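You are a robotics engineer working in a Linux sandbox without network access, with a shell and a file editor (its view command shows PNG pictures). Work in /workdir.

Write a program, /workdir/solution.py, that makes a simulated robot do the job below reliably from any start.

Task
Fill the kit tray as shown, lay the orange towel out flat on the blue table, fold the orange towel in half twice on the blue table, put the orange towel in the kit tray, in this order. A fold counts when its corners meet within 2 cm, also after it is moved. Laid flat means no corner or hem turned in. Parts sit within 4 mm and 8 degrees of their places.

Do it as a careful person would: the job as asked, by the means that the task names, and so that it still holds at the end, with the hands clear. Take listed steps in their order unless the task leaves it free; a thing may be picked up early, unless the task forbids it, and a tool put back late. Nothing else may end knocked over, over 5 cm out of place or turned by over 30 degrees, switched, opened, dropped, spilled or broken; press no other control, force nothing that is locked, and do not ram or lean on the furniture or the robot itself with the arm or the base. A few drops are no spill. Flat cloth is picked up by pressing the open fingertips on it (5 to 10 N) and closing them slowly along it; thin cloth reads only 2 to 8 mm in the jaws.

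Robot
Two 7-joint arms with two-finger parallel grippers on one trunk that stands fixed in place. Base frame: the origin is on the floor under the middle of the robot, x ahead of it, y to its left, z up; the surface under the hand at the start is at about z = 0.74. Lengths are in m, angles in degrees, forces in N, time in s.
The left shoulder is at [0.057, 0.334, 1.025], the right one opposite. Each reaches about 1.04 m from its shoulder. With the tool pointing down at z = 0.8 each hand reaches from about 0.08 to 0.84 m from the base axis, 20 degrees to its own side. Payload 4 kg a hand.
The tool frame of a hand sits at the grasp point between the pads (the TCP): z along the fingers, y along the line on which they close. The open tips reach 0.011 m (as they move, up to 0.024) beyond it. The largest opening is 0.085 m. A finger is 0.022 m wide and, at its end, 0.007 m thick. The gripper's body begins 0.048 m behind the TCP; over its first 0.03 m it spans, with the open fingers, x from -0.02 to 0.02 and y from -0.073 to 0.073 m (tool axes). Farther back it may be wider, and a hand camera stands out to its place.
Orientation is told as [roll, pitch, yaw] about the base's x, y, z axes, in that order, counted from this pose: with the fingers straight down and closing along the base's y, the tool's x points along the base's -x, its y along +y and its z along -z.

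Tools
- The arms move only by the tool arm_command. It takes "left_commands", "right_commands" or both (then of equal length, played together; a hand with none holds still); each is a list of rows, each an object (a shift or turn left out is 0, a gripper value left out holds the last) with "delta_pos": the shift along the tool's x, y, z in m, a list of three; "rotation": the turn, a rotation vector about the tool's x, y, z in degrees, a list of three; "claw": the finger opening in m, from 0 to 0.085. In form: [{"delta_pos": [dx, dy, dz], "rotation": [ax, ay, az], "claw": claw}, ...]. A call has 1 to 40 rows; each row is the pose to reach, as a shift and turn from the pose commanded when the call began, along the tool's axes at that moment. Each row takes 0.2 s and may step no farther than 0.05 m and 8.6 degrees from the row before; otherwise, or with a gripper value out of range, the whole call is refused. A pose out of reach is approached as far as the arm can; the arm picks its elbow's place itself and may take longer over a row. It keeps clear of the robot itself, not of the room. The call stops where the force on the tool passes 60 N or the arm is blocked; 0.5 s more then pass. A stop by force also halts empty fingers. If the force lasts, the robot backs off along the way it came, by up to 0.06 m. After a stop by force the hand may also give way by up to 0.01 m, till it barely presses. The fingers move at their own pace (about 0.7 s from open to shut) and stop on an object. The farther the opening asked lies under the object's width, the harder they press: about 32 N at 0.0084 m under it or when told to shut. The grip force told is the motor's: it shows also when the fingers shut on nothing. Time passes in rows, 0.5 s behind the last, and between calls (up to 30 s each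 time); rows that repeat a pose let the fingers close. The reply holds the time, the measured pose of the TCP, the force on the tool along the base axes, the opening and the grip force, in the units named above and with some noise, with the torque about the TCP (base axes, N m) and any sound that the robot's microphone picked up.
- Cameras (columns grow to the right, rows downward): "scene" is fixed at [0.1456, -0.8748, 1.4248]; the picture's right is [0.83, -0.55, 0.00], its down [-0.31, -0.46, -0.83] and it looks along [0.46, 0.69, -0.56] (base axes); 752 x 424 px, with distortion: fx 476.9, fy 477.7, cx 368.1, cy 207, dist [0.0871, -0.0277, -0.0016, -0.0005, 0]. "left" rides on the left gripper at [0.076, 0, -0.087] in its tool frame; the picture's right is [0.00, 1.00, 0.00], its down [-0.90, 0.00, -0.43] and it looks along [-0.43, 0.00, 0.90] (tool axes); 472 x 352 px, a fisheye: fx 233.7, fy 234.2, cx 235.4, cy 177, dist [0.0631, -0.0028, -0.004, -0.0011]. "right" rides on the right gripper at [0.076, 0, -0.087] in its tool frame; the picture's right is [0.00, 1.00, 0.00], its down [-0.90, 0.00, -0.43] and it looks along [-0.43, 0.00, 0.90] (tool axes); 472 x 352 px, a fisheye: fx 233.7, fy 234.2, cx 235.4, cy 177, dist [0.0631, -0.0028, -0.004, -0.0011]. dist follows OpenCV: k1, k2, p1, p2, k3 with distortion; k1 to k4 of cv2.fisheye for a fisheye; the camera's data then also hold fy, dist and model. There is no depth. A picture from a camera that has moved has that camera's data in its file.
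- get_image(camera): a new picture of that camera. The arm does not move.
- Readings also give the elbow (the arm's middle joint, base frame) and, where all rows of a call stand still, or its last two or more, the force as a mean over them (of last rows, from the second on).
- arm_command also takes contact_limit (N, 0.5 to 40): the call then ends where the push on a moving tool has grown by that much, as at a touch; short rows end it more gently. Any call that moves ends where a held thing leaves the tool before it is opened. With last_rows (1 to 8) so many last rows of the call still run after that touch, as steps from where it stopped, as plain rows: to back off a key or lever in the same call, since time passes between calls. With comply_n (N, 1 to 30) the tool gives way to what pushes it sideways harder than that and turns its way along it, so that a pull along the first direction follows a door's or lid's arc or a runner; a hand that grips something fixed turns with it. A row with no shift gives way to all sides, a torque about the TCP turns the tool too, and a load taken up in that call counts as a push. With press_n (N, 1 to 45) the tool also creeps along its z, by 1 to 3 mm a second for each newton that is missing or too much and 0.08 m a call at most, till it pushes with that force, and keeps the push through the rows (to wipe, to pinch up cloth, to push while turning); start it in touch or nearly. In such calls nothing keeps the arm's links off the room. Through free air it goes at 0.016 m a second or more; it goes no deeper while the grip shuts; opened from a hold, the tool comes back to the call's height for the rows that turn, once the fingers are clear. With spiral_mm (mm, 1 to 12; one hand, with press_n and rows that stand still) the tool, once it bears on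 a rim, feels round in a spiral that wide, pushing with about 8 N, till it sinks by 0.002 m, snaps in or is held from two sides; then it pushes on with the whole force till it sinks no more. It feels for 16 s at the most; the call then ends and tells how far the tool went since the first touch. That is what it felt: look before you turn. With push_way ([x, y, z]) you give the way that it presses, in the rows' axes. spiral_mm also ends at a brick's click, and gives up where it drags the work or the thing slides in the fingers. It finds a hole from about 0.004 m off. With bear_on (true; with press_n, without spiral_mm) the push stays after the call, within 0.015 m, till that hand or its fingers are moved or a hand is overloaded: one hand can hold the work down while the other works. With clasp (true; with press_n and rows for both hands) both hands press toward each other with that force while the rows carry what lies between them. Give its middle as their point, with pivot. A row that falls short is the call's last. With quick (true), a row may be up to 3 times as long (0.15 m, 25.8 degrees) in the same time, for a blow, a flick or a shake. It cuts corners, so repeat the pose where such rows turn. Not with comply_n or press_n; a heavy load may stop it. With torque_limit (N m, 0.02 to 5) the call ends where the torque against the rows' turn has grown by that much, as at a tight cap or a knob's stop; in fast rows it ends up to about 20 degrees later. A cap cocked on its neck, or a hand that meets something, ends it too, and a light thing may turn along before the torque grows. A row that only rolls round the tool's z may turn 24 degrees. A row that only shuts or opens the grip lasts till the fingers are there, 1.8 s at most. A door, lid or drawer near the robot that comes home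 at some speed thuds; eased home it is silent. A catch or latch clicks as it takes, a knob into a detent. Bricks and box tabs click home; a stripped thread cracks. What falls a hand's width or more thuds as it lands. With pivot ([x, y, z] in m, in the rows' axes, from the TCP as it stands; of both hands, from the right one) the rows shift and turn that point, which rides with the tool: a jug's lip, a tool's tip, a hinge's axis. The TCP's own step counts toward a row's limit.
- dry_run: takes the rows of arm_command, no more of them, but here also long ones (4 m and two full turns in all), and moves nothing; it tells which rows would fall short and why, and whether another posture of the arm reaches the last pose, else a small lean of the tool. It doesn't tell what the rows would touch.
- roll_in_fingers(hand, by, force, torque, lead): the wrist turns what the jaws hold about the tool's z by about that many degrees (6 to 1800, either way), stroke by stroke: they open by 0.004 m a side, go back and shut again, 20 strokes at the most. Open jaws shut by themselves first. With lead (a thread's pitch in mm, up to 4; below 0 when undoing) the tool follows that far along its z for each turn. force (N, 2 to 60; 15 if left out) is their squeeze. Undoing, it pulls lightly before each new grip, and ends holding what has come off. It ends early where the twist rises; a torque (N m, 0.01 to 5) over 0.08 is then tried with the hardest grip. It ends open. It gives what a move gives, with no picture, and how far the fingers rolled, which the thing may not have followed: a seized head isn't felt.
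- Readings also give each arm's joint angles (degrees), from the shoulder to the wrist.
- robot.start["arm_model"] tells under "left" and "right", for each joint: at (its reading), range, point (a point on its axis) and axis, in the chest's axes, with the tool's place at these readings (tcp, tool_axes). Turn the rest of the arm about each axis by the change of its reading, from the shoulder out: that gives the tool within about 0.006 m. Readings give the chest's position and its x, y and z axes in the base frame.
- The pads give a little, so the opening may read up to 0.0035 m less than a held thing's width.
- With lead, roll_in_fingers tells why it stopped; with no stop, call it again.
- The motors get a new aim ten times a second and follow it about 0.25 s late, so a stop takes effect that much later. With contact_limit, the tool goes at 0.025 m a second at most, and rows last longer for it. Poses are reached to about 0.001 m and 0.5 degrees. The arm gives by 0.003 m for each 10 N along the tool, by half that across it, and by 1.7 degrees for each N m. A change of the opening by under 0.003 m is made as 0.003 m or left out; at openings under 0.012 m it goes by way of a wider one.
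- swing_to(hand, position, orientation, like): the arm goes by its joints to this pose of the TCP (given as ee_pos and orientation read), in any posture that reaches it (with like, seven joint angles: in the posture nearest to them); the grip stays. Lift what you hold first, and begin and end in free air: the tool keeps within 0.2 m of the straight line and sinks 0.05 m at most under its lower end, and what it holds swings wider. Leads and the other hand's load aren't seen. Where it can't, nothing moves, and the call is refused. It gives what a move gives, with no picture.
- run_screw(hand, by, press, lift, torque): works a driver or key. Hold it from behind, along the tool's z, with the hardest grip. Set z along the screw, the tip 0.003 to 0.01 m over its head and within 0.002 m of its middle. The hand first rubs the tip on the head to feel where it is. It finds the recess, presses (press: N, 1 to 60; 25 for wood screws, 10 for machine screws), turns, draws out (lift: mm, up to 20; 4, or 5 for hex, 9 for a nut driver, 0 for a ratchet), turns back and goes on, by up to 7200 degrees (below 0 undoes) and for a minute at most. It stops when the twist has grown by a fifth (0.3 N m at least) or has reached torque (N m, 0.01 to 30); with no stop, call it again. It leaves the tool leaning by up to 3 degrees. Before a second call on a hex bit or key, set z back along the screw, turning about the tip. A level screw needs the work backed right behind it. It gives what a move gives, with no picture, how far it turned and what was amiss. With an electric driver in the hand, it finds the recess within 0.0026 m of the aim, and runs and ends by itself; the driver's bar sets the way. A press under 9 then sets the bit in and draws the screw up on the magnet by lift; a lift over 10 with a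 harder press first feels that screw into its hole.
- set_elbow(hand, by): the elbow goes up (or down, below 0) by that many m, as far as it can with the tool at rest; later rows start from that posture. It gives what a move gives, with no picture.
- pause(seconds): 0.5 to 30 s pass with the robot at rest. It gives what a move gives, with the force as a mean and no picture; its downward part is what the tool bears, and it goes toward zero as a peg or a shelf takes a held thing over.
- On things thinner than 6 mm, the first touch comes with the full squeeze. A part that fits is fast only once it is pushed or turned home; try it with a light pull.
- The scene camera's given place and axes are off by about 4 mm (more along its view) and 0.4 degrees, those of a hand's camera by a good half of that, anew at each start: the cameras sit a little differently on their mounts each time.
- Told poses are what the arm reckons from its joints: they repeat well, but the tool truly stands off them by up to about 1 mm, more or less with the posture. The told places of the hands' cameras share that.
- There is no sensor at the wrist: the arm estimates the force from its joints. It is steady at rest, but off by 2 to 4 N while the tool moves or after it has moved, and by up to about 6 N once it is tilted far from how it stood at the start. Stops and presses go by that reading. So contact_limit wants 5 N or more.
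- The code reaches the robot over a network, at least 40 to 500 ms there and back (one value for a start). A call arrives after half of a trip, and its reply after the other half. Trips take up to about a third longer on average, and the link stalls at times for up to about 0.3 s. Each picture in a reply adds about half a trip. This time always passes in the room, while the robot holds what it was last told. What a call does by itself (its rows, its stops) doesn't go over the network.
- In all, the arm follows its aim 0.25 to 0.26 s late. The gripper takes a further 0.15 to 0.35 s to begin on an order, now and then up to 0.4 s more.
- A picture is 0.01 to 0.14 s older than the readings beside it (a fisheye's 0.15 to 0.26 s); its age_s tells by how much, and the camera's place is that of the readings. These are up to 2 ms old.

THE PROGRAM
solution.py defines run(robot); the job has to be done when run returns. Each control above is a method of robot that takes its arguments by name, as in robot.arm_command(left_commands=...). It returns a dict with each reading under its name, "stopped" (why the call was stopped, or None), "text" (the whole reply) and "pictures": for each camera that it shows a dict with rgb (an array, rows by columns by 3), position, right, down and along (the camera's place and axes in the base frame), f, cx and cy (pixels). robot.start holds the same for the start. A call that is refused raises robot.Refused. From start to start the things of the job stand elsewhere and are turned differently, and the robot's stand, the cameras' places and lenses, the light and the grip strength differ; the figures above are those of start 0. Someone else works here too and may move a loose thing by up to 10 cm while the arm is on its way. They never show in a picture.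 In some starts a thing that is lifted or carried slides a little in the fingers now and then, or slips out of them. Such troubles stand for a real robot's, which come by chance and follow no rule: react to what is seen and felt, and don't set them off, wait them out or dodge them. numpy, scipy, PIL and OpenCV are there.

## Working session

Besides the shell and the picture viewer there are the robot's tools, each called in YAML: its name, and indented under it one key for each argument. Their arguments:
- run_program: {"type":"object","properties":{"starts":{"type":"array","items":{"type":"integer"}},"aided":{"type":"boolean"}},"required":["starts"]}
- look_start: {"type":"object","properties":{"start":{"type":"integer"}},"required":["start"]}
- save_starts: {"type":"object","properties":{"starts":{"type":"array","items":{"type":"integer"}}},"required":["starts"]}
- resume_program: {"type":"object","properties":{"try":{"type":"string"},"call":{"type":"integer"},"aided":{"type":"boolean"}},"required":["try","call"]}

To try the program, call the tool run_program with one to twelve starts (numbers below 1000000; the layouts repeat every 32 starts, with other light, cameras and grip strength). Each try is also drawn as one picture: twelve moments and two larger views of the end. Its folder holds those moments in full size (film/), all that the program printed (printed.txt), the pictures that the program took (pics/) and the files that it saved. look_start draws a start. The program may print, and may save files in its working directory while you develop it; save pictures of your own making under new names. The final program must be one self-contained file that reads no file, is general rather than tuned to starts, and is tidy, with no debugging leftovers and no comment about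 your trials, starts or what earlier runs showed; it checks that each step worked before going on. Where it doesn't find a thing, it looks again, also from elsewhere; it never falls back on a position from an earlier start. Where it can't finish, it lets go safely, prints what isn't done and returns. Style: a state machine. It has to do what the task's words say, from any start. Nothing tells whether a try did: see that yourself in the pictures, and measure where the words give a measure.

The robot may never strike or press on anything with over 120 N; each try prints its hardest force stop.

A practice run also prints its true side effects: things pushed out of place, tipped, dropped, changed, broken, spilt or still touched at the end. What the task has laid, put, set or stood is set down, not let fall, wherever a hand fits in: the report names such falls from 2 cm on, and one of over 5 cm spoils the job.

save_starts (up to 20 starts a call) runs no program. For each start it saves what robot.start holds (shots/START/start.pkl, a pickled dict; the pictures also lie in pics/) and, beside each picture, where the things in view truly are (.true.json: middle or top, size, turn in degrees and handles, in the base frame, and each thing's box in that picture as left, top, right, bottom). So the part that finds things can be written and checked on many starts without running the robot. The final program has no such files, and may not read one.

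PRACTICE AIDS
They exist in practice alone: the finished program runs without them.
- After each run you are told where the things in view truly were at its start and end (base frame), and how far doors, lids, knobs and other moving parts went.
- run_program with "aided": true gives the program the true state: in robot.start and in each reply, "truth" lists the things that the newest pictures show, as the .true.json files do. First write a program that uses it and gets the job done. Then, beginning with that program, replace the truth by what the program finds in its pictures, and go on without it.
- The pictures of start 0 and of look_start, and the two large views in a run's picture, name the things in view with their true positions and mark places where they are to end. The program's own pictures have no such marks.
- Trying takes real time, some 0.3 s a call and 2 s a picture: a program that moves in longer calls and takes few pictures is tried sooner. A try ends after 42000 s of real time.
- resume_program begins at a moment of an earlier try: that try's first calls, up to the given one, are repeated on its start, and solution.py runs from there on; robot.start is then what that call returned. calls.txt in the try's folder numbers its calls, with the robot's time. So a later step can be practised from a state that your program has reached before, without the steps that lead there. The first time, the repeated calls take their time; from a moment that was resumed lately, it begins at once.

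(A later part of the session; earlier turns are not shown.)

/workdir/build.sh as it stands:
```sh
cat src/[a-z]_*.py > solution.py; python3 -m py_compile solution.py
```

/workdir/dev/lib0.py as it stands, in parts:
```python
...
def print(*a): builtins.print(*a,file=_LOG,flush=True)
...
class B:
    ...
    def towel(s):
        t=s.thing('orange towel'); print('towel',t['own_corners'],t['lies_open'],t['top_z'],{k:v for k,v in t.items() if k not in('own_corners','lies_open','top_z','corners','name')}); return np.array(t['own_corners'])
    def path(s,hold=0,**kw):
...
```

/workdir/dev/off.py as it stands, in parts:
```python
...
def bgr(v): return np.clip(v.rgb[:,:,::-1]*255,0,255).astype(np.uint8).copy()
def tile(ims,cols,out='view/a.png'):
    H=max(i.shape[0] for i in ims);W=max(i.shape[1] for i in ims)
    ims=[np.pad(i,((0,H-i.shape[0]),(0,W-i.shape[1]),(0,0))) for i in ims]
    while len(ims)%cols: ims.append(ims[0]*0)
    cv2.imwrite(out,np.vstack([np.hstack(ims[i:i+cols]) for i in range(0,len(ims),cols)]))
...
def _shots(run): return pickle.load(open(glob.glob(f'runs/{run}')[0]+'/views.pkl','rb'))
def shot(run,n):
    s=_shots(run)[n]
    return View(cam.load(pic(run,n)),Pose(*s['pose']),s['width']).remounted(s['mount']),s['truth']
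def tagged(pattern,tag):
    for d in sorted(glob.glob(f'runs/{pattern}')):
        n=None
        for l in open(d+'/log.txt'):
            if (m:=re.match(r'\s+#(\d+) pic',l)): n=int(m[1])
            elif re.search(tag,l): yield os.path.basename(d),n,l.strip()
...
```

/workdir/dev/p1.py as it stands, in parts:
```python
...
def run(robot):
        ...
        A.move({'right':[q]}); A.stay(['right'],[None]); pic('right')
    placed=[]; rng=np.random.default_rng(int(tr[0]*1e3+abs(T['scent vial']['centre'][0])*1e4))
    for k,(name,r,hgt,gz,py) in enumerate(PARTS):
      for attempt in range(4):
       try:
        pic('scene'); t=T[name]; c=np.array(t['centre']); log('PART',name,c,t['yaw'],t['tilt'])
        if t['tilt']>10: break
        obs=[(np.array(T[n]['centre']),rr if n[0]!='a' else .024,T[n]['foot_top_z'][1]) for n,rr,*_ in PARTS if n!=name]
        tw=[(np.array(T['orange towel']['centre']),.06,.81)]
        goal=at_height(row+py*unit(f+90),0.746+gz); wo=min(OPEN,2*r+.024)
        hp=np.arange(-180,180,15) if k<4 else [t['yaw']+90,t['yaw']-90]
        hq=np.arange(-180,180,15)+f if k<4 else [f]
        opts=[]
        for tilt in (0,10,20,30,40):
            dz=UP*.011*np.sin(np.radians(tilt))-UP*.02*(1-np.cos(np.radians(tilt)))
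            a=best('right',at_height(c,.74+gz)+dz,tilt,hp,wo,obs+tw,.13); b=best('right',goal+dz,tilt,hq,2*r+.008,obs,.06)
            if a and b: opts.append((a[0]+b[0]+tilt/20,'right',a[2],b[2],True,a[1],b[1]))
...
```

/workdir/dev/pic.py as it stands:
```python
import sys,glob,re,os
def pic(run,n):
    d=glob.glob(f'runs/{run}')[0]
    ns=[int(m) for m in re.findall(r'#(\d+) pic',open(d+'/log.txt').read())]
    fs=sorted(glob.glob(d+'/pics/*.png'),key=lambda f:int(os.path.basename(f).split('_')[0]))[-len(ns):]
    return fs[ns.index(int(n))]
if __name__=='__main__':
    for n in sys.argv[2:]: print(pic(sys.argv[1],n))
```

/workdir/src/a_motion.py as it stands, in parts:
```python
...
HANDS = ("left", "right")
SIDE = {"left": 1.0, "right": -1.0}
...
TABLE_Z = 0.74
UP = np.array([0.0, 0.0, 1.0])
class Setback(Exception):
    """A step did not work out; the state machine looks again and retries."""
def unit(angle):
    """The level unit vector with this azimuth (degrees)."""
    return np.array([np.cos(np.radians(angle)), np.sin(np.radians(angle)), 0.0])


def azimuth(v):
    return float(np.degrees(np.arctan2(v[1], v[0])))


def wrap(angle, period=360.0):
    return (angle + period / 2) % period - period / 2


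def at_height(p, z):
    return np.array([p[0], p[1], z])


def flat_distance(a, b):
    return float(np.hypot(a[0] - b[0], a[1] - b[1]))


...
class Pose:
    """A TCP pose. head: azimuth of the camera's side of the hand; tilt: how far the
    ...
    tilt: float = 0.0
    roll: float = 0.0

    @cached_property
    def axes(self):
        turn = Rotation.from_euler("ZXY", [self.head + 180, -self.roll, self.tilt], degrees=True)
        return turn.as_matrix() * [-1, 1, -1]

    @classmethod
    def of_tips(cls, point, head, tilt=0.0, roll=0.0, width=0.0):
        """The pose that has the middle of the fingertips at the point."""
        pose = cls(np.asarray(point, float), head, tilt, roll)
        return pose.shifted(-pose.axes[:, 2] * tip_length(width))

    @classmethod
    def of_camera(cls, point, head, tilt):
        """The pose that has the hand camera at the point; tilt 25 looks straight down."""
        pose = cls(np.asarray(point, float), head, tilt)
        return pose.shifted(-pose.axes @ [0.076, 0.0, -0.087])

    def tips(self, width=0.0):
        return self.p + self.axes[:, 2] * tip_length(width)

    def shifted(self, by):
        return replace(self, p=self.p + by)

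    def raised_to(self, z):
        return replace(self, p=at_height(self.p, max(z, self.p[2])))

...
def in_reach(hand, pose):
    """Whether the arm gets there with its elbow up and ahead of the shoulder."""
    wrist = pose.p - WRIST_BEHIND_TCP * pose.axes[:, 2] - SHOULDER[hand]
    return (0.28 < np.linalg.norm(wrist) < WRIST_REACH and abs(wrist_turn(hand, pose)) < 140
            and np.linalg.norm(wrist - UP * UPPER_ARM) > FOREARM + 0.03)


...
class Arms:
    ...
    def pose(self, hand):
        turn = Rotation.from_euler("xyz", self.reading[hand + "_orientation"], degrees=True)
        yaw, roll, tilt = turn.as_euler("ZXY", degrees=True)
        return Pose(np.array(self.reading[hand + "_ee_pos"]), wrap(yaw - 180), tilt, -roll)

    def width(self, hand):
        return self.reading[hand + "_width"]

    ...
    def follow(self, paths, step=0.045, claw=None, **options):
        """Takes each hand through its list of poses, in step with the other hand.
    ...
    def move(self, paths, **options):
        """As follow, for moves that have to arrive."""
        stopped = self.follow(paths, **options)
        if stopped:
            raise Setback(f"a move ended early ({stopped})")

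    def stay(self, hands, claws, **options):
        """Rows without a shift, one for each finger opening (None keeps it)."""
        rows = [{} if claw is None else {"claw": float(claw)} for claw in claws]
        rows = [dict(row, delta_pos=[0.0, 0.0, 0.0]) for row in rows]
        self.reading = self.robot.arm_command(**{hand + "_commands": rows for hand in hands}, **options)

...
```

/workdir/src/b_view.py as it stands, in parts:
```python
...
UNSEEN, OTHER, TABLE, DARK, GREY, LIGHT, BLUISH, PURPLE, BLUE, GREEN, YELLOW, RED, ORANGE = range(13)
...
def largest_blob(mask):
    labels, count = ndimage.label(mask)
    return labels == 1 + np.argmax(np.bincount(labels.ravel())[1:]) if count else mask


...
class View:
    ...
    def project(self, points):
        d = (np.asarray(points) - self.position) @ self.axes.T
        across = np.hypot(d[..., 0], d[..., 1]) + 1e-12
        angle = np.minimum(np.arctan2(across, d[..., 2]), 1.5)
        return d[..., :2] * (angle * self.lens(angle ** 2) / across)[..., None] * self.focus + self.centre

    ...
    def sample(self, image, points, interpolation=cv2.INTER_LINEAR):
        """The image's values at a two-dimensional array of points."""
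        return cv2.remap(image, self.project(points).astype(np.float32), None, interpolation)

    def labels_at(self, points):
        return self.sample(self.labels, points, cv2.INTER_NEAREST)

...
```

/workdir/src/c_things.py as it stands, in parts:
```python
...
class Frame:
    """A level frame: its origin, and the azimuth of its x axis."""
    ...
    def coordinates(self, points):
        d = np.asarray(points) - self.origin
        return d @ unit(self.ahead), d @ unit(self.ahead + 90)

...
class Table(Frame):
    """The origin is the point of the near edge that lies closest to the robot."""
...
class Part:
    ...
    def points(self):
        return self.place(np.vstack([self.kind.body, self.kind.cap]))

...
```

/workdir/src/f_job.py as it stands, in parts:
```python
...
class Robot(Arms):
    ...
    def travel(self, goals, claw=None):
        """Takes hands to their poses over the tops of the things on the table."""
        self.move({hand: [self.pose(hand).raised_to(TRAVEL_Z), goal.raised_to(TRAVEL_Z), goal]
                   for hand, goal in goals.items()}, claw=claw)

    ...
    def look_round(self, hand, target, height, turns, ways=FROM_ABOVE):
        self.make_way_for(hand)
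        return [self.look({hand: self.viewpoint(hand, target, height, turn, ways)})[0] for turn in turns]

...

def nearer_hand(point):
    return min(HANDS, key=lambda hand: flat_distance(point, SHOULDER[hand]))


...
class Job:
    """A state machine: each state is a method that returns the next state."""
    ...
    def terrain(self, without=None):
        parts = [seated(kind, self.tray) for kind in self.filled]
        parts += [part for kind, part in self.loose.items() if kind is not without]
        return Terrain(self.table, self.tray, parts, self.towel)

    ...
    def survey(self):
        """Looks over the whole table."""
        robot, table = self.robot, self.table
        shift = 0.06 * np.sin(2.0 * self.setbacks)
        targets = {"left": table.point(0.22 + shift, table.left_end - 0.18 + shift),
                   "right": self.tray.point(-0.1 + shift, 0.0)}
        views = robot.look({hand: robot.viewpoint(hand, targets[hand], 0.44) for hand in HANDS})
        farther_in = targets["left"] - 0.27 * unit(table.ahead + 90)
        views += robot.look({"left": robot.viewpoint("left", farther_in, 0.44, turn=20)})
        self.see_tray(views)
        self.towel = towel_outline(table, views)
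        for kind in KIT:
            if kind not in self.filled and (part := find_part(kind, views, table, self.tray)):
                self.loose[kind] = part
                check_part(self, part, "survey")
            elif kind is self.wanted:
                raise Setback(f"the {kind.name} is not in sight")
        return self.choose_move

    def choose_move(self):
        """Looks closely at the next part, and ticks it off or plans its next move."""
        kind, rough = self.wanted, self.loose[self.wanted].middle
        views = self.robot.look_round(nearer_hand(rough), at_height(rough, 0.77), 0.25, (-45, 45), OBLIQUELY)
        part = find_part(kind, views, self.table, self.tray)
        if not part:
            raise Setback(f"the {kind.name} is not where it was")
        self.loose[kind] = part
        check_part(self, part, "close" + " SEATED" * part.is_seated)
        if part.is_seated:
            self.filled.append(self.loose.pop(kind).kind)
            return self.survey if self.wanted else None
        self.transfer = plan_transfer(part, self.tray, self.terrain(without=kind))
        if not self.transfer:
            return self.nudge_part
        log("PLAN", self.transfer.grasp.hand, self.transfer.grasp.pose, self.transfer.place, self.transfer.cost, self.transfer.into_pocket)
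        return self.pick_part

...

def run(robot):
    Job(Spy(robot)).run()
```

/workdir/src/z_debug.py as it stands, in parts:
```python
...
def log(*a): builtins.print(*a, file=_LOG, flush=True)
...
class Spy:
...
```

```bash
cd /workdir && grep -l "left the tool" runs/*/log.txt | tr '\n' ' '; cat > src/e_towel.py <<'E'


# ---------------------------------------------------------------- seeing the towel

TOWEL_SIDE, LAYER = 0.35, 0.006


@dataclass(frozen=True)
class Corner:
    """A point of the towel's outline where two fairly straight edges meet."""
    index: int
    point: np.ndarray
    inward: float
    angle: float
    bluntness: float  # how far the cloth ends short of where the edges would meet
    waviness: float

    @property
    def doubt(self):
        """Small for a true corner that lies flat."""
        return abs(self.angle - 90) / 20 + self.bluntness / 0.008 + self.waviness / 0.002


class Towel:
    """The towel's outline on the table, counterclockwise in even steps."""
    STEP = 0.002

    def __init__(self, table, views, z=TABLE_Z + LAYER / 2):
        cell = 0.001
        grid = table.point(*np.mgrid[0.003:0.445:cell, table.right_end + 0.03:table.left_end:cell], z)
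        redness = []
        for view in views:
            red, _, blue = cv2.split(view.rgb)
            ratio = view.sample((red - blue) / (red + blue + 0.1), grid)
            redness.append(np.where(view.labels_at(grid) == UNSEEN, np.nan, ratio))
        mask = largest_blob(ndimage.binary_opening(np.fmin.reduce(redness) > 0.1, iterations=2))
        self.area = ndimage.binary_fill_holes(mask).sum() * cell ** 2
        if self.area < 0.008:
            raise Setback("the towel is not in sight")
        contours, _ = cv2.findContours(np.uint8(mask), cv2.RETR_EXTERNAL, cv2.CHAIN_APPROX_NONE)
        columns, rows = contours[0][:, 0].T
        line = ndimage.gaussian_filter1d(grid[rows, columns], 1.5, axis=0, mode="wrap")
        run = np.r_[0, np.cumsum(np.linalg.norm(np.diff(line, axis=0), axis=1))]
        self.outline = np.stack([np.interp(np.arange(0, run[-1], self.STEP), run, v) for v in line.T], 1)

    def stretch(self, index, start, end):
        """The outline between two distances from one of its points."""
        steps = np.linspace(start, end, round(abs(end - start) / self.STEP) + 1) / self.STEP
        return self.outline[(index + np.round(steps).astype(int)) % len(self.outline)]

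    @cached_property
    def corners(self):
        before, after = (np.roll(self.outline, by, axis=0) - self.outline for by in (14, -14))
        bend = np.degrees(np.arctan2(np.cross(after, before)[:, 2], (after * before).sum(1))) % 360
        sharpest = (bend == ndimage.minimum_filter1d(bend, 25, mode="wrap")) & (bend < 150)
        return [self._corner(index) for index in np.flatnonzero(sharpest)]

    def _corner(self, index):
        legs = [self.stretch(index, 0.012 * way, 0.056 * way) for way in (1, -1)]
        ways = [azimuth(leg[-8:].mean(0) - leg[:8].mean(0)) for leg in legs]
        normals = np.array([unit(ways[0] - 90), unit(ways[1] + 90)])
        angle = (ways[1] - ways[0]) % 360
        inward = ways[0] + angle / 2
        offsets = [leg @ normal for leg, normal in zip(legs, normals)]
        meeting = np.linalg.lstsq(normals, np.mean(offsets, axis=1), rcond=None)[0]
        tip = self.outline[index]
        bluntness = flat_distance(meeting, tip)
        point = meeting + LAYER * 0.7 * unit(inward) if bluntness < 0.006 else tip + LAYER / 2 * unit(inward)
        return Corner(index, at_height(point, TABLE_Z), wrap(inward), angle, bluntness, np.std(offsets, axis=1).max())

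    def hem_doubt(self, first, second):
        """Small where the outline from one corner on to the other looks like one whole hem."""
        length = (second.index - first.index) % len(self.outline) * self.STEP
        return (first.doubt + second.doubt + min(abs(length - TOWEL_SIDE + 0.005) / 0.02, 4)
                + max(0.0, flat_distance(first.point, second.point) - TOWEL_SIDE - 0.01) / 0.02)
E
sed -i 's/self.towel = towel_outline(table, views)/self.towel = Towel(table, views)/; s/parts, self.towel)/parts, self.towel.outline)/' src/f_job.py
cat > /tmp/t5.py <<'E'
exec(open('dev/off.py').read())
ims=[]
for d in sorted(glob.glob('runs/023_*')):
    run=os.path.basename(d); S=_shots(run); ns=sorted(S)
    n=[n for r,n,l in tagged(run,'survey \\[')][-1]
    T=S[n]['truth'];vs=[shot(run,m)[0] for m in ns[ns.index(n):ns.index(n)+1]]
    c=np.array(T['blue table_top']['top']); tb=Table(np.array([c[0]-.364,0,0]),0,c[1]-.64,c[1]+.64)
    tw=Towel(tb,vs); oc=np.array(T['orange towel']['own_corners'])
    P=sorted(((tw.hem_doubt(a,b),a,b) for a,b in itertools.permutations(tw.corners,2)),key=lambda x:x[0])
    _,a,b=P[0]
    print(run,'%.1f %.1f'%(P[0][0],P[1][0]),[(np.round((q.point-t)[:2]*1e3),round(q.angle),round(q.inward),round(q.bluntness*1e3,1),round(q.waviness*1e3,1)) for q,t in ((a,oc[3]),(b,oc[2]))].__repr__().replace('np.float64','').replace('array',''))
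    v=vs[0]; im=cv2.resize(bgr(v),None,fx=2,fy=2); px=lambda p:np.int32((v.project(p)+.5)*2)
    cv2.polylines(im,[px(tw.outline)],True,(0,0,0))
    for q in tw.corners: cv2.line(im,px(q.point),px(q.point+.03*unit(q.inward)),(0,255,0) if q is a or q is b else (255,0,0),2)
    x,y=px(tw.outline.mean(0)); ims.append(im[max(0,y-150):y+150,x-190:x+190])
tile(ims,4)
E
rm -f view/a.png; python3 /tmp/t5.py
```

```text
runs/012_start26/log.txt runs/019_start1/log.txt runs/019_start13/log.txt runs/019_start4/log.txt runs/019_start7/log.txt runs/021_start0/log.txt runs/023_start0/log.txt runs/023_start12/log.txt runs/023_start13/log.txt runs/024_start0/log.txt 023_start0 4.1 7.7 [(([ 2., -1.]), 76, -69, 8.6, (1.0)), (([-4.,  2.]), 95, 104, 4.6, (1.2))]
023_start12 4.2 8.1 [(([ 2., -7.]), 69, -72, 11.3, (1.0)), (([ 2., -5.]), 81, 107, 4.0, (0.3))]
023_start13 4.2 8.1 [(([ 7., -8.]), 76, -72, 9.8, (1.0)), (([ 6., -4.]), 75, 110, 5.6, (0.3))]
023_start18 4.3 8.2 [(([ 1., -4.]), 80, -55, 7.9, (0.7)), (([-4., -1.]), 68, 122, 6.7, (0.8))]
023_start20 3.1 7.0 [(([ 4., -3.]), 81, -70, 7.2, (0.6)), (([1., 1.]), 79, 103, 3.1, (0.7))]
023_start26 6.3 10.2 [(([ 2., -6.]), 82, -53, 6.9, (0.7)), (([-6.,  2.]), 114, 108, 12.7, (3.7))]
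023_start28 5.2 8.1 [(([-1., -5.]), 64, -87, 13.1, (1.1)), (([-2.,  2.]), 84, 97, 3.3, (1.7))]
023_start6 3.9 7.0 [(([ 4., -4.]), 83, -62, 6.0, (0.5)), (([-6.,  0.]), 99, 106, 5.6, (2.0))]
```

View /workdir/view/a.png

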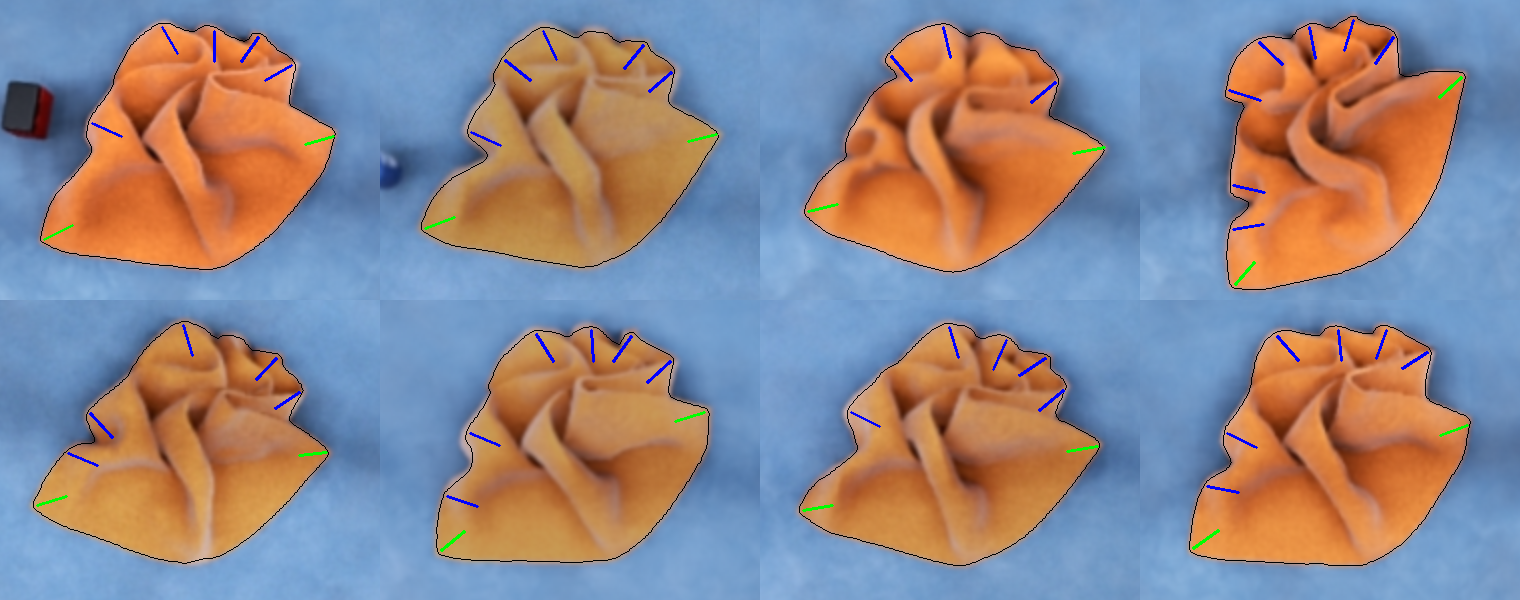

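```bash
cd /workdir && python3 - <<'E'
p='src/e_towel.py';s=open(p).read()
s=s.replace("meeting + LAYER * 0.7 * unit(inward) if bluntness < 0.006 else tip + LAYER / 2 * unit(inward)","meeting if bluntness < 0.008 else tip - 0.004 * unit(inward)")
s+='''

# ---------------------------------------------------------------- planning the towel's moves

@dataclass(frozen=True)
class Pinch:
    """Fingers astride the towel's edge: one on the table beside it, the other on the cloth."""
    hand: str
    edge: np.ndarray
    inward: float
    head: float
    opening: float = 0.05
    gap: float = 0.01  # between the outer finger and the edge
    slope: float = 3.0  # of the line from the outer fingertip up to the inner one

    @classmethod
    def of_corner(cls, hand, corner):
        return cls(hand, corner.point, corner.inward, wrap(corner.inward + 90 * SIDE[hand]))

    @property
    def middle(self):
        return at_height(self.edge, TABLE_Z) + (self.opening / 2 - self.gap) * unit(self.inward)

    @cached_property
    def pose(self):
        """With the lowest edge of the fingertips on the table; None if it is out of reach."""
        roll = self.slope * np.sign(wrap(self.inward - self.head))
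        for tilt in (0, 6, 12, -12, 18, 24, -24, 30, 36, 42):
            lowest = 0.011 * (np.sin(np.radians(abs(tilt))) * UP + np.clip(tilt / 30, -0.6, 0.6) * unit(self.head))
            lowest += np.sin(np.radians(self.slope)) * (self.opening / 2 + 0.007) * UP
            pose = Pose.of_tips(self.middle + lowest, self.head, tilt, roll, self.opening)
            if in_reach(self.hand, pose) and in_reach(self.hand, pose.shifted(0.1 * UP)):
                return pose
        return None


def holding(table, depth, middle, half_gap, height, turn):
    """Poses of both hands with the towel between them, leaning no more than their reach asks."""
    for lean in range(0, 70, 3):
        poses = {hand: Pose.of_tips(table.point(depth, middle + side * half_gap, TABLE_Z + height),
                                    table.ahead + side * turn).leaning(table.ahead, lean)
                 for hand, side in SIDE.items()}
        if all(in_reach(hand, pose) for hand, pose in poses.items()):
            return poses
    raise Setback("the towel cannot be held out there")


def both_paths(pairs):
    pairs = list(pairs)
    return {hand: [poses[hand] for poses in pairs] for hand in HANDS}
'''
open(p,'w').write(s)
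p='src/a_motion.py';s=open(p).read()
s=s.replace('''    def tips(self''','''    @classmethod
    def of_turn(cls, point, turn):
        """From the rotation that the robot's orientation readings describe."""
        yaw, roll, tilt = turn.as_euler("ZXY", degrees=True)
        return cls(np.asarray(point, float), wrap(yaw - 180), tilt, -roll)

    def leaning(self, toward, angle):
        """Swung about the shut fingertips, so that they point that much more toward an azimuth."""
        swing = Rotation.from_rotvec(angle * unit(toward - 90), degrees=True)
        return Pose.of_turn(self.tips() + swing.apply(self.p - self.tips()),
                            swing * Rotation.from_matrix(self.axes * [-1, 1, -1]))

    def tips(self''')
s=s.replace('''        yaw, roll, tilt = turn.as_euler("ZXY", degrees=True)
        return Pose(np.array(self.reading[hand + "_ee_pos"]), wrap(yaw - 180), tilt, -roll)
''','''        return Pose.of_turn(self.reading[hand + "_ee_pos"], turn)
''')
open(p,'w').write(s)
p='src/f_job.py';s=open(p).read()
s=s.replace('''

def nearer_hand''','''
    def pinch(self, pinches, press):
        """Presses the open fingertips on the cloth and closes them slowly along it."""
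        hands = [pinch.hand for pinch in pinches]
        opening = pinches[0].opening
        self.travel({pinch.hand: pinch.pose.shifted(0.05 * UP) for pinch in pinches}, claw=opening)
        self.follow({pinch.hand: [pinch.pose.shifted(0.003 * UP)] for pinch in pinches}, step=0.012)
        self.stay(hands, [None] * 4, press_n=press)
        self.stay(hands, [*np.linspace(opening, 0, 5)[1:], None], press_n=press)

    def holds_cloth(self, hand):
        return 0.001 < self.width(hand) < 0.04


def nearer_hand''')
s=s.replace("return self.survey if self.wanted else None","return self.survey if self.wanted else self.inspect_towel")
s=s.replace('''

def run(robot):
    Job(Spy(robot)).run()''','''
    # ------------------------------------------------------------ the towel

    @property
    def lane(self):
        """Where along the table the towel is laid: before the robot, but clear of the tray and the card."""
        return max(0.0, self.table.coordinates(self.tray.origin)[1] + 0.44)

    def see_towel(self):
        hand = nearer_hand(self.tray.origin)
        views = self.robot.look_round(hand, self.table.point(0.19, self.lane), 0.45, (10, -45))
        self.towel = Towel(self.table, views)
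        check_towel(self)
        return self.towel

    def best_hem(self, ways):
        options = []
        for first, second in itertools.permutations(self.towel.corners, 2):
            inward = wrap(azimuth(second.point - first.point) + 90 - self.table.ahead)
            is_near = abs(inward) < 90
            pinches = [Pinch.of_corner(hand, corner)
                       for hand, corner in zip(HANDS, (first, second) if is_near else (second, first))]
            if (is_near in ways and abs(wrap(inward, 180)) < 55 and flat_distance(first.point, second.point) > 0.2
                    and all(pinch.pose for pinch in pinches)):
                options.append((self.towel.hem_doubt(first, second), is_near, pinches))
        if not options:
            raise Setback("no two corners of the towel can be taken")
        return min(options, key=lambda option: option[0])

    def spread_towel(self, ways, profiles, turn):
        robot, table, lane = self.robot, self.table, self.lane
        doubt, is_near, pinches = self.best_hem(ways)
        log("HEM %.1f" % doubt, is_near, [p.pose for p in pinches])
        profile = profiles[is_near]
        turn, flat_turn = (turn, 45) if is_near else (-turn, -45)
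        robot.pinch(pinches, press=7)
        log("GRIP", robot.width("left"), robot.width("right"))
        robot.move({hand: [robot.pose(hand).shifted(0.08 * UP)] for hand in HANDS}, step=0.025)
        depth, height = np.clip(profile[0][0], 0.08, 1), 0.365
        robot.move(both_paths([holding(table, min(depth, 0.3), lane, 0.125, height, turn),
                               holding(table, depth, lane, 0.125, height, turn)]), step=0.03)
        wide = {hand: [robot.pose(hand).shifted(0.045 * side * unit(table.ahead + 90))] for hand, side in SIDE.items()}
        robot.follow(wide, step=0.003, contact_limit=5)
        half_gap = flat_distance(*(robot.pose(hand).tips() for hand in HANDS)) / 2 - 0.006
        log("GAP %.3f" % half_gap, robot.width("left"), robot.width("right"))
        turns = np.interp([h for _, h in profile], (0.01, 0.2), (flat_turn, turn))
        robot.move(both_paths(holding(table, d, lane, half_gap, h, t) for (d, h), t in zip(profile, turns)), step=0.03)
        robot.stay(HANDS, [0.05])
        sweep = {}
        for hand, side in SIDE.items():
            pose = robot.pose(hand)
            out = pose.shifted(0.04 * unit(pose.head + 90 * side))
            sweep[hand] = [out, out.shifted(0.05 * UP)]
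        robot.move(sweep, step=0.015)


def run(robot):
    Trial(Spy(robot)).run()
''')
open(p,'w').write(s)
E
cat >> src/z_debug.py <<'E'
def check_towel(job):
    t = job.robot.robot.truth.get('orange towel'); tw = job.towel
    if not t: return log('TOWEL area %.2f' % (tw.area / .35**2))
    c = np.array(t['own_corners']); side = np.linalg.norm(c - np.roll(c, -1, 0), axis=1)
    errs = [min(tw.corners, key=lambda q: flat_distance(q.point, p)) for p in c]
    log('TOWEL area %.2f open %.2f top %.0f' % (tw.area / .35**2, t['lies_open'], 1e3 * (t['top_z'] - .74)), 'sides', np.int32(side * 1e3), 'depth', np.int32(job.table.coordinates(c)[0] * 1e3),
        'err', [int(1e3 * flat_distance(q.point, p)) for q, p in zip(errs, c)], 'doubt', [round(float(q.doubt), 1) for q in errs])
E
cat > src/z_trial.py <<'E'
class Trial(Job):
    def inspect_towel(s):
        back = [(0.42, 0.365), (0.42, 0.315), (0.32, 0.285), (0.19, 0.17), (0.09, 0.05), (0.05, 0.01)]
        fwd = [(-0.04, 0.365), (-0.04, 0.25), (0.1, 0.12), (0.3, 0.03), (0.35, 0.01)]
        for near, turn in ((True, 60), (False, 45), (True, 45), (False, 70), (True, 80)):
            s.see_towel()
            try: s.spread_towel([near], {True: back, False: fwd}, turn)
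            except Setback as e:
                log('SETBACK', e)
                s.robot.follow({h: [Pose(s.table.point(.2, s.lane + .15 * SIDE[h], .84), 0, 15)] for h in HANDS}); s.robot.stay(HANDS, [.06])
        s.see_towel()
E
sh build.sh
```

```text
(no output)
```

run_program:
  starts: [1,4,7,13,5,29]
  aided: true

```text
start 1: the program ran to its end; ended at 801 s after 341 calls; force stops 0; side effects: none; picture: runs/026_start1/film.png
truly, at the start (base frame, m): gloss bottle middle [0.679, 0.176, 0.798], turned -85.0 degrees; rain repellent bottle middle [0.47, 0.203, 0.783], turned 141.0 degrees; scent vial middle [0.654, 0.234, 0.773], turned 0.0 degrees; wax pot middle [0.427, 0.044, 0.764], turned -146.0 degrees; applicator block middle [0.468, 0.277, 0.766], turned 45.0 degrees; orange towel middle [0.589, 0.009, 0.759], its own corners [[0.638, 0.081, 0.744], [0.676, -0.061, 0.744], [0.561, -0.133, 0.752], [0.501, 0.169, 0.743]], 37% lying open; blue table top [0.744, -0.16, 0.74], turned -90.0 degrees; kit tray top [0.545, -0.495, 0.744], turned -90.0 degrees; kit tray middle [0.58, -0.495, 0.756], turned -90.0 degrees
truly, at the end (base frame, m): gloss bottle middle [0.709, -0.4, 0.806], turned -146.0 degrees; rain repellent bottle middle [0.709, -0.448, 0.791], turned 5.0 degrees; scent vial middle [0.708, -0.49, 0.781], turned -155.0 degrees; wax pot middle [0.709, -0.541, 0.772], turned 138.0 degrees; applicator block middle [0.709, -0.597, 0.774], turned -90.0 degrees; orange towel middle [0.576, 0.008, 0.743], its own corners [[0.399, 0.171, 0.744], [0.413, -0.169, 0.752], [0.755, -0.16, 0.743], [0.738, 0.187, 0.743]], 100% lying open; blue table top [0.744, -0.16, 0.74], turned -90.0 degrees; kit tray top [0.551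, -0.497, 0.744], turned -90.0 degrees; folded t-shirt middle [0.615, 0.828, 0.769], turned -89.0 degrees; folded t-shirt middle [0.611, 0.818, 0.749], turned -91.0 degrees

start 4: the program crashed; ended at 818 s after 375 calls; force stops 0; side effects: none; picture: runs/026_start4/film.png
truly, at the start (base frame, m): gloss bottle middle [0.597, 0.397, 0.798], turned 3.0 degrees; rain repellent bottle middle [0.498, 0.238, 0.783], turned 148.0 degrees; scent vial middle [0.601, 0.303, 0.773], turned 68.0 degrees; wax pot middle [0.727, 0.473, 0.764], turned 43.0 degrees; applicator block middle [0.527, 0.39, 0.766], turned 10.0 degrees; orange towel middle [0.73, 0.123, 0.76], its own corners [[0.767, 0.205, 0.743], [0.826, 0.071, 0.745], [0.745, -0.007, 0.743], [0.608, 0.215, 0.743]], 34% lying open; blue table top [0.794, -0.06, 0.74], turned -90.0 degrees; kit tray top [0.595, -0.395, 0.744], turned -90.0 degrees; kit tray middle [0.63, -0.395, 0.756], turned -90.0 degrees
truly, at the end (base frame, m): gloss bottle middle [0.759, -0.298, 0.806], turned -79.0 degrees; rain repellent bottle middle [0.76, -0.346, 0.791], turned 163.0 degrees; scent vial middle [0.759, -0.386, 0.781], turned 60.0 degrees; wax pot middle [0.759, -0.439, 0.772], turned 153.0 degrees; applicator block middle [0.758, -0.494, 0.774], turned -91.0 degrees; orange towel middle [0.684, 0.065, 0.748], its own corners [[0.71, 0.285, 0.746], [0.74, 0.112, 0.743], [0.793, -0.141, 0.747], [0.491, 0.018, 0.743]], 62% lying open; blue table top [0.794, -0.06, 0.74], turned -90.0 degrees; kit tray top [0.602, -0.393, 0.744], turned -91.0 degrees; kit tray middle [0.637, -0.393, 0.756], turned -91.0 degrees; leaflet middle [0.938, -0.45, 0.873], turned -92.0 degrees
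Traceback (most recent call last):
  File "solution.py", line 1446, in run
    Trial(Spy(robot)).run()
    ~~~~~~~~~~~~~~~~~~~~~^^
  File "solution.py", line 1195, in run
    state = state()
  File "solution.py", line 1278, in choose_move
    kind, rough = self.wanted, self.loose[self.wanted].middle
                               ~~~~~~~~~~^^^^^^^^^^^^^
KeyError: None

start 7: the program ran to its end; ended at 1242 s after 478 calls; force stops 0; side effects: none; picture: runs/026_start7/film.png
truly, at the start (base frame, m): gloss bottle middle [0.492, 0.543, 0.798], turned 161.0 degrees; rain repellent bottle middle [0.408, 0.286, 0.783], turned -151.0 degrees; scent vial middle [0.593, 0.424, 0.773], turned -108.0 degrees; wax pot middle [0.502, 0.434, 0.764], turned -179.0 degrees; applicator block middle [0.453, 0.138, 0.766], turned -88.0 degrees; orange towel middle [0.667, 0.198, 0.76], its own corners [[0.713, 0.27, 0.743], [0.752, 0.132, 0.746], [0.66, 0.066, 0.743], [0.574, 0.352, 0.743]], 36% lying open; blue table top [0.744, -0.01, 0.74], turned -90.0 degrees; kit tray top [0.545, -0.345, 0.744], turned -90.0 degrees; kit tray middle [0.58, -0.345, 0.756], turned -90.0 degrees
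truly, at the end (base frame, m): gloss bottle middle [0.703, -0.249, 0.806], turned 73.0 degrees; rain repellent bottle middle [0.703, -0.297, 0.791], turned -107.0 degrees; scent vial middle [0.702, -0.339, 0.781], turned 79.0 degrees; wax pot middle [0.702, -0.391, 0.772], turned 40.0 degrees; applicator block middle [0.703, -0.446, 0.774], turned 90.0 degrees; orange towel middle [0.512, 0.107, 0.745], its own corners [[0.645, 0.297, 0.743], [0.685, -0.048, 0.743], [0.456, -0.073, 0.743], [0.454, 0.265, 0.743]], 80% lying open; blue table top [0.744, -0.01, 0.74], turned -90.0 degrees; kit tray top [0.546, -0.345, 0.744], turned -90.0 degrees; folded t-shirt middle [0.615, 0.978, 0.769], turned -89.0 degrees; folded t-shirt middle [0.611, 0.968, 0.749], turned -91.0 degrees

start 13: the program crashed; ended at 703 s after 324 calls; force stops 0; side effects: none; picture: runs/026_start13/film.png
truly, at the start (base frame, m): gloss bottle middle [0.512, 0.421, 0.798], turned -148.0 degrees; rain repellent bottle middle [0.579, 0.377, 0.783], turned -33.0 degrees; scent vial middle [0.576, 0.486, 0.773], turned -163.0 degrees; wax pot middle [0.519, 0.204, 0.764], turned 9.0 degrees; applicator block middle [0.66, 0.535, 0.766], turned 7.0 degrees; orange towel middle [0.747, 0.222, 0.761], its own corners [[0.808, 0.299, 0.745], [0.834, 0.156, 0.743], [0.751, 0.086, 0.758], [0.658, 0.363, 0.743]], 35% lying open; blue table top [0.844, -0.01, 0.74], turned -90.0 degrees; kit tray top [0.645, -0.345, 0.744], turned -90.0 degrees; kit tray middle [0.68, -0.345, 0.756], turned -90.0 degrees
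truly, at the end (base frame, m): gloss bottle middle [0.803, -0.248, 0.806], turned 152.0 degrees; rain repellent bottle middle [0.802, -0.295, 0.791], turned -36.0 degrees; scent vial middle [0.802, -0.337, 0.781], turned -176.0 degrees; wax pot middle [0.802, -0.388, 0.772], turned -12.0 degrees; applicator block middle [0.804, -0.444, 0.774], turned -90.0 degrees; orange towel middle [0.686, 0.084, 0.743], its own corners [[0.859, 0.254, 0.75], [0.859, -0.086, 0.743], [0.517, -0.088, 0.747], [0.515, 0.255, 0.743]], 100% lying open; blue table top [0.844, -0.01, 0.74], turned -90.0 degrees; kit tray top [0.645, -0.345, 0.744], turned -90.0 degrees; kit tray middle [0.68, -0.345, 0.756], turned -90.0 degrees
Traceback (most recent call last):
  File "solution.py", line 1446, in run
    Trial(Spy(robot)).run()
    ~~~~~~~~~~~~~~~~~~~~~^^
  File "solution.py", line 1195, in run
    state = state()
  File "solution.py", line 1278, in choose_move
    kind, rough = self.wanted, self.loose[self.wanted].middle
                               ~~~~~~~~~~^^^^^^^^^^^^^
KeyError: None

start 5: the program crashed; ended at 774 s after 354 calls; force stops 0; side effects: none; picture: runs/026_start5/film.png
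truly, at the start (base frame, m): gloss bottle middle [0.48, 0.34, 0.798], turned 25.0 degrees; rain repellent bottle middle [0.743, 0.313, 0.783], turned 75.0 degrees; scent vial middle [0.49, 0.25, 0.773], turned -20.0 degrees; wax pot middle [0.689, 0.423, 0.764], turned -15.0 degrees; applicator block middle [0.74, 0.513, 0.766], turned 105.0 degrees; orange towel middle [0.692, 0.166, 0.76], its own corners [[0.737, 0.238, 0.743], [0.777, 0.097, 0.747], [0.676, 0.033, 0.743], [0.599, 0.279, 0.743]], 35% lying open; blue table top [0.794, -0.01, 0.74], turned -90.0 degrees; kit tray top [0.595, -0.345, 0.744], turned -90.0 degrees
truly, at the end (base frame, m): gloss bottle middle [0.754, -0.252, 0.806], turned -36.0 degrees; rain repellent bottle middle [0.753, -0.298, 0.791], turned 44.0 degrees; scent vial middle [0.752, -0.341, 0.781], turned -6.0 degrees; wax pot middle [0.751, -0.392, 0.772], turned -159.0 degrees; applicator block middle [0.75, -0.449, 0.774], turned -91.0 degrees; orange towel middle [0.624, 0.091, 0.743], its own corners [[0.799, 0.254, 0.748], [0.792, -0.083, 0.743], [0.451, -0.076, 0.748], [0.455, 0.269, 0.743]], 100% lying open; blue table top [0.794, -0.01, 0.74], turned -90.0 degrees; kit tray top [0.594, -0.345, 0.744], turned -91.0 degrees; kit tray middle [0.629, -0.345, 0.756], turned -91.0 degrees; leaflet middle [0.988, -0.376, 0.873], turned -93.0 degrees
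Traceback (most recent call last):
  File "solution.py", line 1446, in run
    Trial(Spy(robot)).run()
    ~~~~~~~~~~~~~~~~~~~~~^^
  File "solution.py", line 1195, in run
    state = state()
  File "solution.py", line 1278, in choose_move
    kind, rough = self.wanted, self.loose[self.wanted].middle
                               ~~~~~~~~~~^^^^^^^^^^^^^
KeyError: None

start 29: the program ran to its end; ended at 807 s after 317 calls; force stops 0; side effects: none; picture: runs/026_start29/film.png
truly, at the start (base frame, m): gloss bottle middle [0.516, 0.237, 0.798], turned -63.0 degrees; rain repellent bottle middle [0.785, 0.267, 0.783], turned 2.0 degrees; scent vial middle [0.703, 0.245, 0.773], turned -43.0 degrees; wax pot middle [0.489, 0.338, 0.764], turned -160.0 degrees; applicator block middle [0.426, 0.124, 0.766], turned 84.0 degrees; orange towel middle [0.612, 0.015, 0.759], its own corners [[0.654, 0.09, 0.743], [0.7, -0.05, 0.747], [0.602, -0.12, 0.743], [0.517, 0.12, 0.743]], 35% lying open; blue table top [0.744, -0.16, 0.74], turned -90.0 degrees; kit tray top [0.545, -0.495, 0.744], turned -90.0 degrees
truly, at the end (base frame, m): gloss bottle middle [0.701, -0.4, 0.806], turned -108.0 degrees; rain repellent bottle middle [0.701, -0.449, 0.791], turned -168.0 degrees; scent vial middle [0.702, -0.49, 0.781], turned 161.0 degrees; wax pot middle [0.701, -0.541, 0.772], turned -175.0 degrees; applicator block middle [0.701, -0.598, 0.774], turned -91.0 degrees; orange towel middle [0.626, 0.142, 0.755], its own corners [[0.723, 0.265, 0.744], [0.609, 0.025, 0.743], [0.646, 0.135, 0.748], [0.408, 0.15, 0.743]], 39% lying open; blue table top [0.744, -0.16, 0.74], turned -90.0 degrees; kit tray top [0.544, -0.497, 0.744], turned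 -90.0 degrees; folded t-shirt middle [0.615, 0.828, 0.769], turned -89.0 degrees; folded t-shirt middle [0.611, 0.818, 0.749], turned -91.0 degrees
```

```bash
cd /workdir; cat > dev/tw.sh <<'E'
for d in runs/$1; do echo "== $d"; sed -n '/STATE inspect_towel/,$p' $d/log.txt | grep -v '^   #' | grep -E "${2:-.}" | sed -e 's/\[<.*//; s/  */ /g; s/a move ended early (stopped in//; s/; the commanded.*//; s/, / /g' | cut -c1-150 | awk '/^TOWEL/{printf "\n"} {printf "%s|", $0}'; echo; done
E
sh dev/tw.sh "026_*" "TOWEL|HEM|GRIP|GAP|SETB"; grep -c SETBACK runs/026_*/log.txt | tr '\n' ' '
```

```text
== runs/026_start1

TOWEL area 0.36 open 0.37 top 78 sides [146 135 308 162] depth [260 298 183 124] err [40 2 5 5] doubt [10.7 7.2 1.9 1.7]|HEM 3.7 True |GRIP 0.0065 0.0047|GAP 0.163 0.0025 0.0044|
TOWEL area 0.99 open 1.00 top 10 sides [349 343 338 345] depth [381 372 29 36] err [3 1 2 4] doubt [0.5 0.6 0.9 1.0]|HEM 1.4 False |GRIP 0.0047 0.0044|GAP 0.155 0.0029 0.0044|SETBACK the towel cannot be held out there|
TOWEL area 0.56 open 0.58 top 41 sides [339 215 339 85] depth [162 264 51 81] err [15 6 2 3] doubt [8.5 1.1 0.5 5.6]|HEM 6.1 True |GRIP 0.0047 0.0044|GAP 0.153 0.004 0.004|
TOWEL area 0.86 open 0.94 top 18 sides [319 335 304 258] depth [-39 -4 329 218] err [48 7 2 57] doubt [1.5 1.3 0.6 2.2]|HEM 4.1 False |GRIP 0.0072 0.004|GAP 0.155 0.004 0.0036|SETBACK the towel cannot be held out there|
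TOWEL area 0.54 open 0.55 top 25 sides [339 188 340 189] depth [116 71 247 294] err [2 2 8 2] doubt [0.5 0.6 1.4 1.2]|HEM 1.4 True |GRIP 0.0032 0.0044|GAP 0.156 0.0029 0.0029|
TOWEL area 0.99 open 1.00 top 12 sides [340 342 347 339] depth [ 22 34 376 361] err [5 3 3 6] doubt [1.1 0.7 0.5 0.9]|
== runs/026_start13

TOWEL area 0.34 open 0.35 top 80 sides [145 109 292 163] depth [325 351 268 174] err [12 16 4 3] doubt [15.4 5.0 1.1 2.5]|HEM 3.8 True |GRIP 0.0043 0.0043|GAP 0.156 0.0039 0.0023|
TOWEL area 0.98 open 1.00 top 9 sides [348 341 339 345] depth [371 373 32 26] err [4 0 4 9] doubt [0.6 0.6 0.9 1.5]|HEM 1.3 False |GRIP 0.0043 0.0039|GAP 0.145 0.0039 0.0039|SETBACK a move ended early (out of reach)|
== runs/026_start29

TOWEL area 0.34 open 0.35 top 73 sides [147 120 254 140] depth [278 324 226 141] err [33 4 3 28] doubt [9.9 8.9 1.1 1.4]|HEM 4.2 True |GRIP 0.0048 0.0036|GAP 0.144 0.0048 0.0032|
TOWEL area 0.97 open 1.00 top 18 sides [348 342 295 325] depth [369 380 38 49] err [2 2 6 29] doubt [0.5 0.6 1.5 2.1]|HEM 1.3 False |GRIP 0.0036 0.004|GAP 0.146 0.0036 0.0032|SETBACK the towel cannot be held out there|
TOWEL area 0.58 open 0.59 top 40 sides [336 152 343 246] depth [272 201 49 26] err [1 9 2 2] doubt [0.7 1.8 0.6 0.6]|HEM 1.2 True |GRIP 0.004 0.004|GAP 0.138 0.004 0.0036|
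TOWEL area 0.97 open 0.99 top 9 sides [347 340 324 343] depth [371 369 29 28] err [2 4 4 5] doubt [0.4 0.9 0.6 1.2]|HEM 1.4 False |GRIP 0.0044 0.0044|GAP 0.150 0.004 0.004|SETBACK the towel cannot be held out there|
TOWEL area 0.58 open 0.58 top 25 sides [334 194 341 212] depth [277 267 75 66] err [3 5 3 2] doubt [0.9 0.9 0.5 0.9]|HEM 1.6 True |GRIP 0.0092 0.012|GAP 0.164 0.0088 0.0115|
TOWEL area 0.37 open 0.39 top 52 sides [265 116 238 335] depth [347 233 270 31] err [2 2 118 1] doubt [2.7 1.2 1.2 3.9]|
== runs/026_start4

TOWEL area 0.33 open 0.34 top 76 sides [146 112 260 159] depth [342 399 317 183] err [48 10 3 25] doubt [7.6 7.7 1.2 1.0]|HEM 3.4 True |GRIP 0.0076 0.0036|GAP 0.154 0.0056 0.0|
TOWEL area 0.41 open 0.41 top 44 sides [ 45 192 211 271] depth [306 280 170 38] err [92 98 2 4] doubt [2.0 2.0 0.5 7.3]|HEM 3.2 False |GRIP 0.0036 0.004|GAP 0.164 0.0027 0.0036|SETBACK a move ended early (out of reach)|
== runs/026_start5

TOWEL area 0.34 open 0.35 top 73 sides [146 119 257 143] depth [309 349 248 171] err [66 2 3 26] doubt [4.8 7.3 1.3 1.3]|HEM 4.0 True |GRIP 0.0073 0.0039|GAP 0.155 0.0065 0.0036|SETBACK  row 21 (right hand): the held thing left the tool|
TOWEL area 0.75 open 0.77 top 47 sides [346 342 311 195] depth [367 377 37 174] err [3 1 1 26] doubt [0.5 0.7 0.5 1.2]|HEM 1.3 False |GRIP 0.0047 0.006|GAP 0.146 0.0036 0.0044|SETBACK a move ended early (out of reach)|
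== runs/026_start7

TOWEL area 0.35 open 0.36 top 75 sides [143 113 298 161] depth [334 374 283 194] err [68 3 3 2] doubt [5.5 7.0 1.1 2.4]|HEM 3.6 True |GRIP 0.0039 0.0037|GAP 0.160 0.0039 0.0032|
TOWEL area 0.98 open 1.00 top 12 sides [348 341 338 346] depth [371 370 29 25] err [2 2 5 4] doubt [0.5 0.7 1.0 1.1]|HEM 1.3 False |GRIP 0.0039 0.0053|GAP 0.154 0.0037 0.0048|SETBACK the towel cannot be held out there|
TOWEL area 0.62 open 0.62 top 32 sides [340 149 329 169] depth [229 206 58 62] err [20 31 35 22] doubt [2.2 0.7 1.3 1.7]|HEM 3.6 True |GRIP 0.0069 0.0039|GAP 0.152 0.0039 0.0039|
TOWEL area 0.75 open 0.76 top 30 sides [343 209 341 167] depth [219 264 57 55] err [35 35 36 49] doubt [1.1 1.1 1.5 0.8]|HEM 2.8 False |GRIP 0.006 0.0048|GAP 0.157 0.0032 0.0039|SETBACK the towel cannot be held out there|
TOWEL area 0.53 open 0.54 top 27 sides [342 132 344 119] depth [238 237 110 125] err [11 15 45 71] doubt [5.8 1.1 1.6 1.0]|HEM 3.4 True |GRIP 0.0069 0.0064|GAP 0.158 0.0044 0.0037|
TOWEL area 0.79 open 0.80 top 22 sides [347 230 338 193] depth [266 309 80 75] err [0 1 52 72] doubt [0.6 0.6 1.1 1.0]|
runs/026_start1/log.txt:4 runs/026_start13/log.txt:2 runs/026_start29/log.txt:2 runs/026_start4/log.txt:4 runs/026_start5/log.txt:2 runs/026_start7/log.txt:13 
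```

```bash
cd /workdir && cat > dev/tv.py <<'E'
# tv.py pattern[:i,j..] ... -> top views of the towel at each TOWEL line
exec(open('dev/off.py').read())
ims=[]; cell=float(os.environ.get('CELL',.002))
for arg in sys.argv[1:]:
    pat,_,idx=arg.partition(':')
    for d in sorted(glob.glob('runs/'+pat)):
        L=list(tagged(os.path.basename(d),'^TOWEL'))
        for i in (map(int,idx.split(',')) if idx else range(len(L))):
            if i>=len(L): continue
            run,n,l=L[i]; ns=sorted(_shots(run)); v,T=shot(run,n); v0,_=shot(run,ns[ns.index(n)-1])
            m=re.search(r'TABLE (\S+) (\S+) (\S+) (\S+)',open(d+'/log.txt').read())
            if m: tb=Frame(np.array([float(m[1]),float(m[2]),0]),float(m[3])); lane=float(m[4])
            else: c=np.array(T['blue table_top']['top']); tb=Frame(np.array([c[0]-.364,0,0]),0); lane=max(0,c[1]+.105)
            x,y=np.mgrid[.46:-.04:-cell,lane+.3:lane-.3:-cell]; g=tb.point(x,y,.743)
            im=np.where((v.labels_at(g)==UNSEEN)[...,None],v0.sample(bgr(v0),g),v.sample(bgr(v),g))
            for j,c in enumerate(T['orange towel']['own_corners'] if T else []):
                a,b=tb.coordinates(c); cv2.circle(im,(int((lane+.3-b)/cell),int((.46-a)/cell)),3,(0,255,0),-1)
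            cv2.putText(im,'%s:%d'%(run,i),(2,12),0,.45,(0,0,0)); ims.append(im)
tile(ims,min(len(ims),int(os.environ.get('COLS',5))))
E
rm -f view/a.png; python3 dev/tv.py 026_start1:1,3,5 026_start29:1,3,5 026_start4:1 026_start5:1 026_start7:1,5; grep SETBACK runs/026_start7/log.txt | cut -c1-110 | head -11
```

```text
SETBACK the tray is not in sight
SETBACK the tray is not in sight
SETBACK the tray is not in sight
SETBACK the tray is not in sight
SETBACK the tray is not in sight
SETBACK the tray is not in sight
SETBACK the tray is not in sight
SETBACK a move ended early (out of reach)
SETBACK a move ended early (out of reach)
SETBACK a move ended early (out of reach)
SETBACK the rain repellent bottle does not go into its pocket
```

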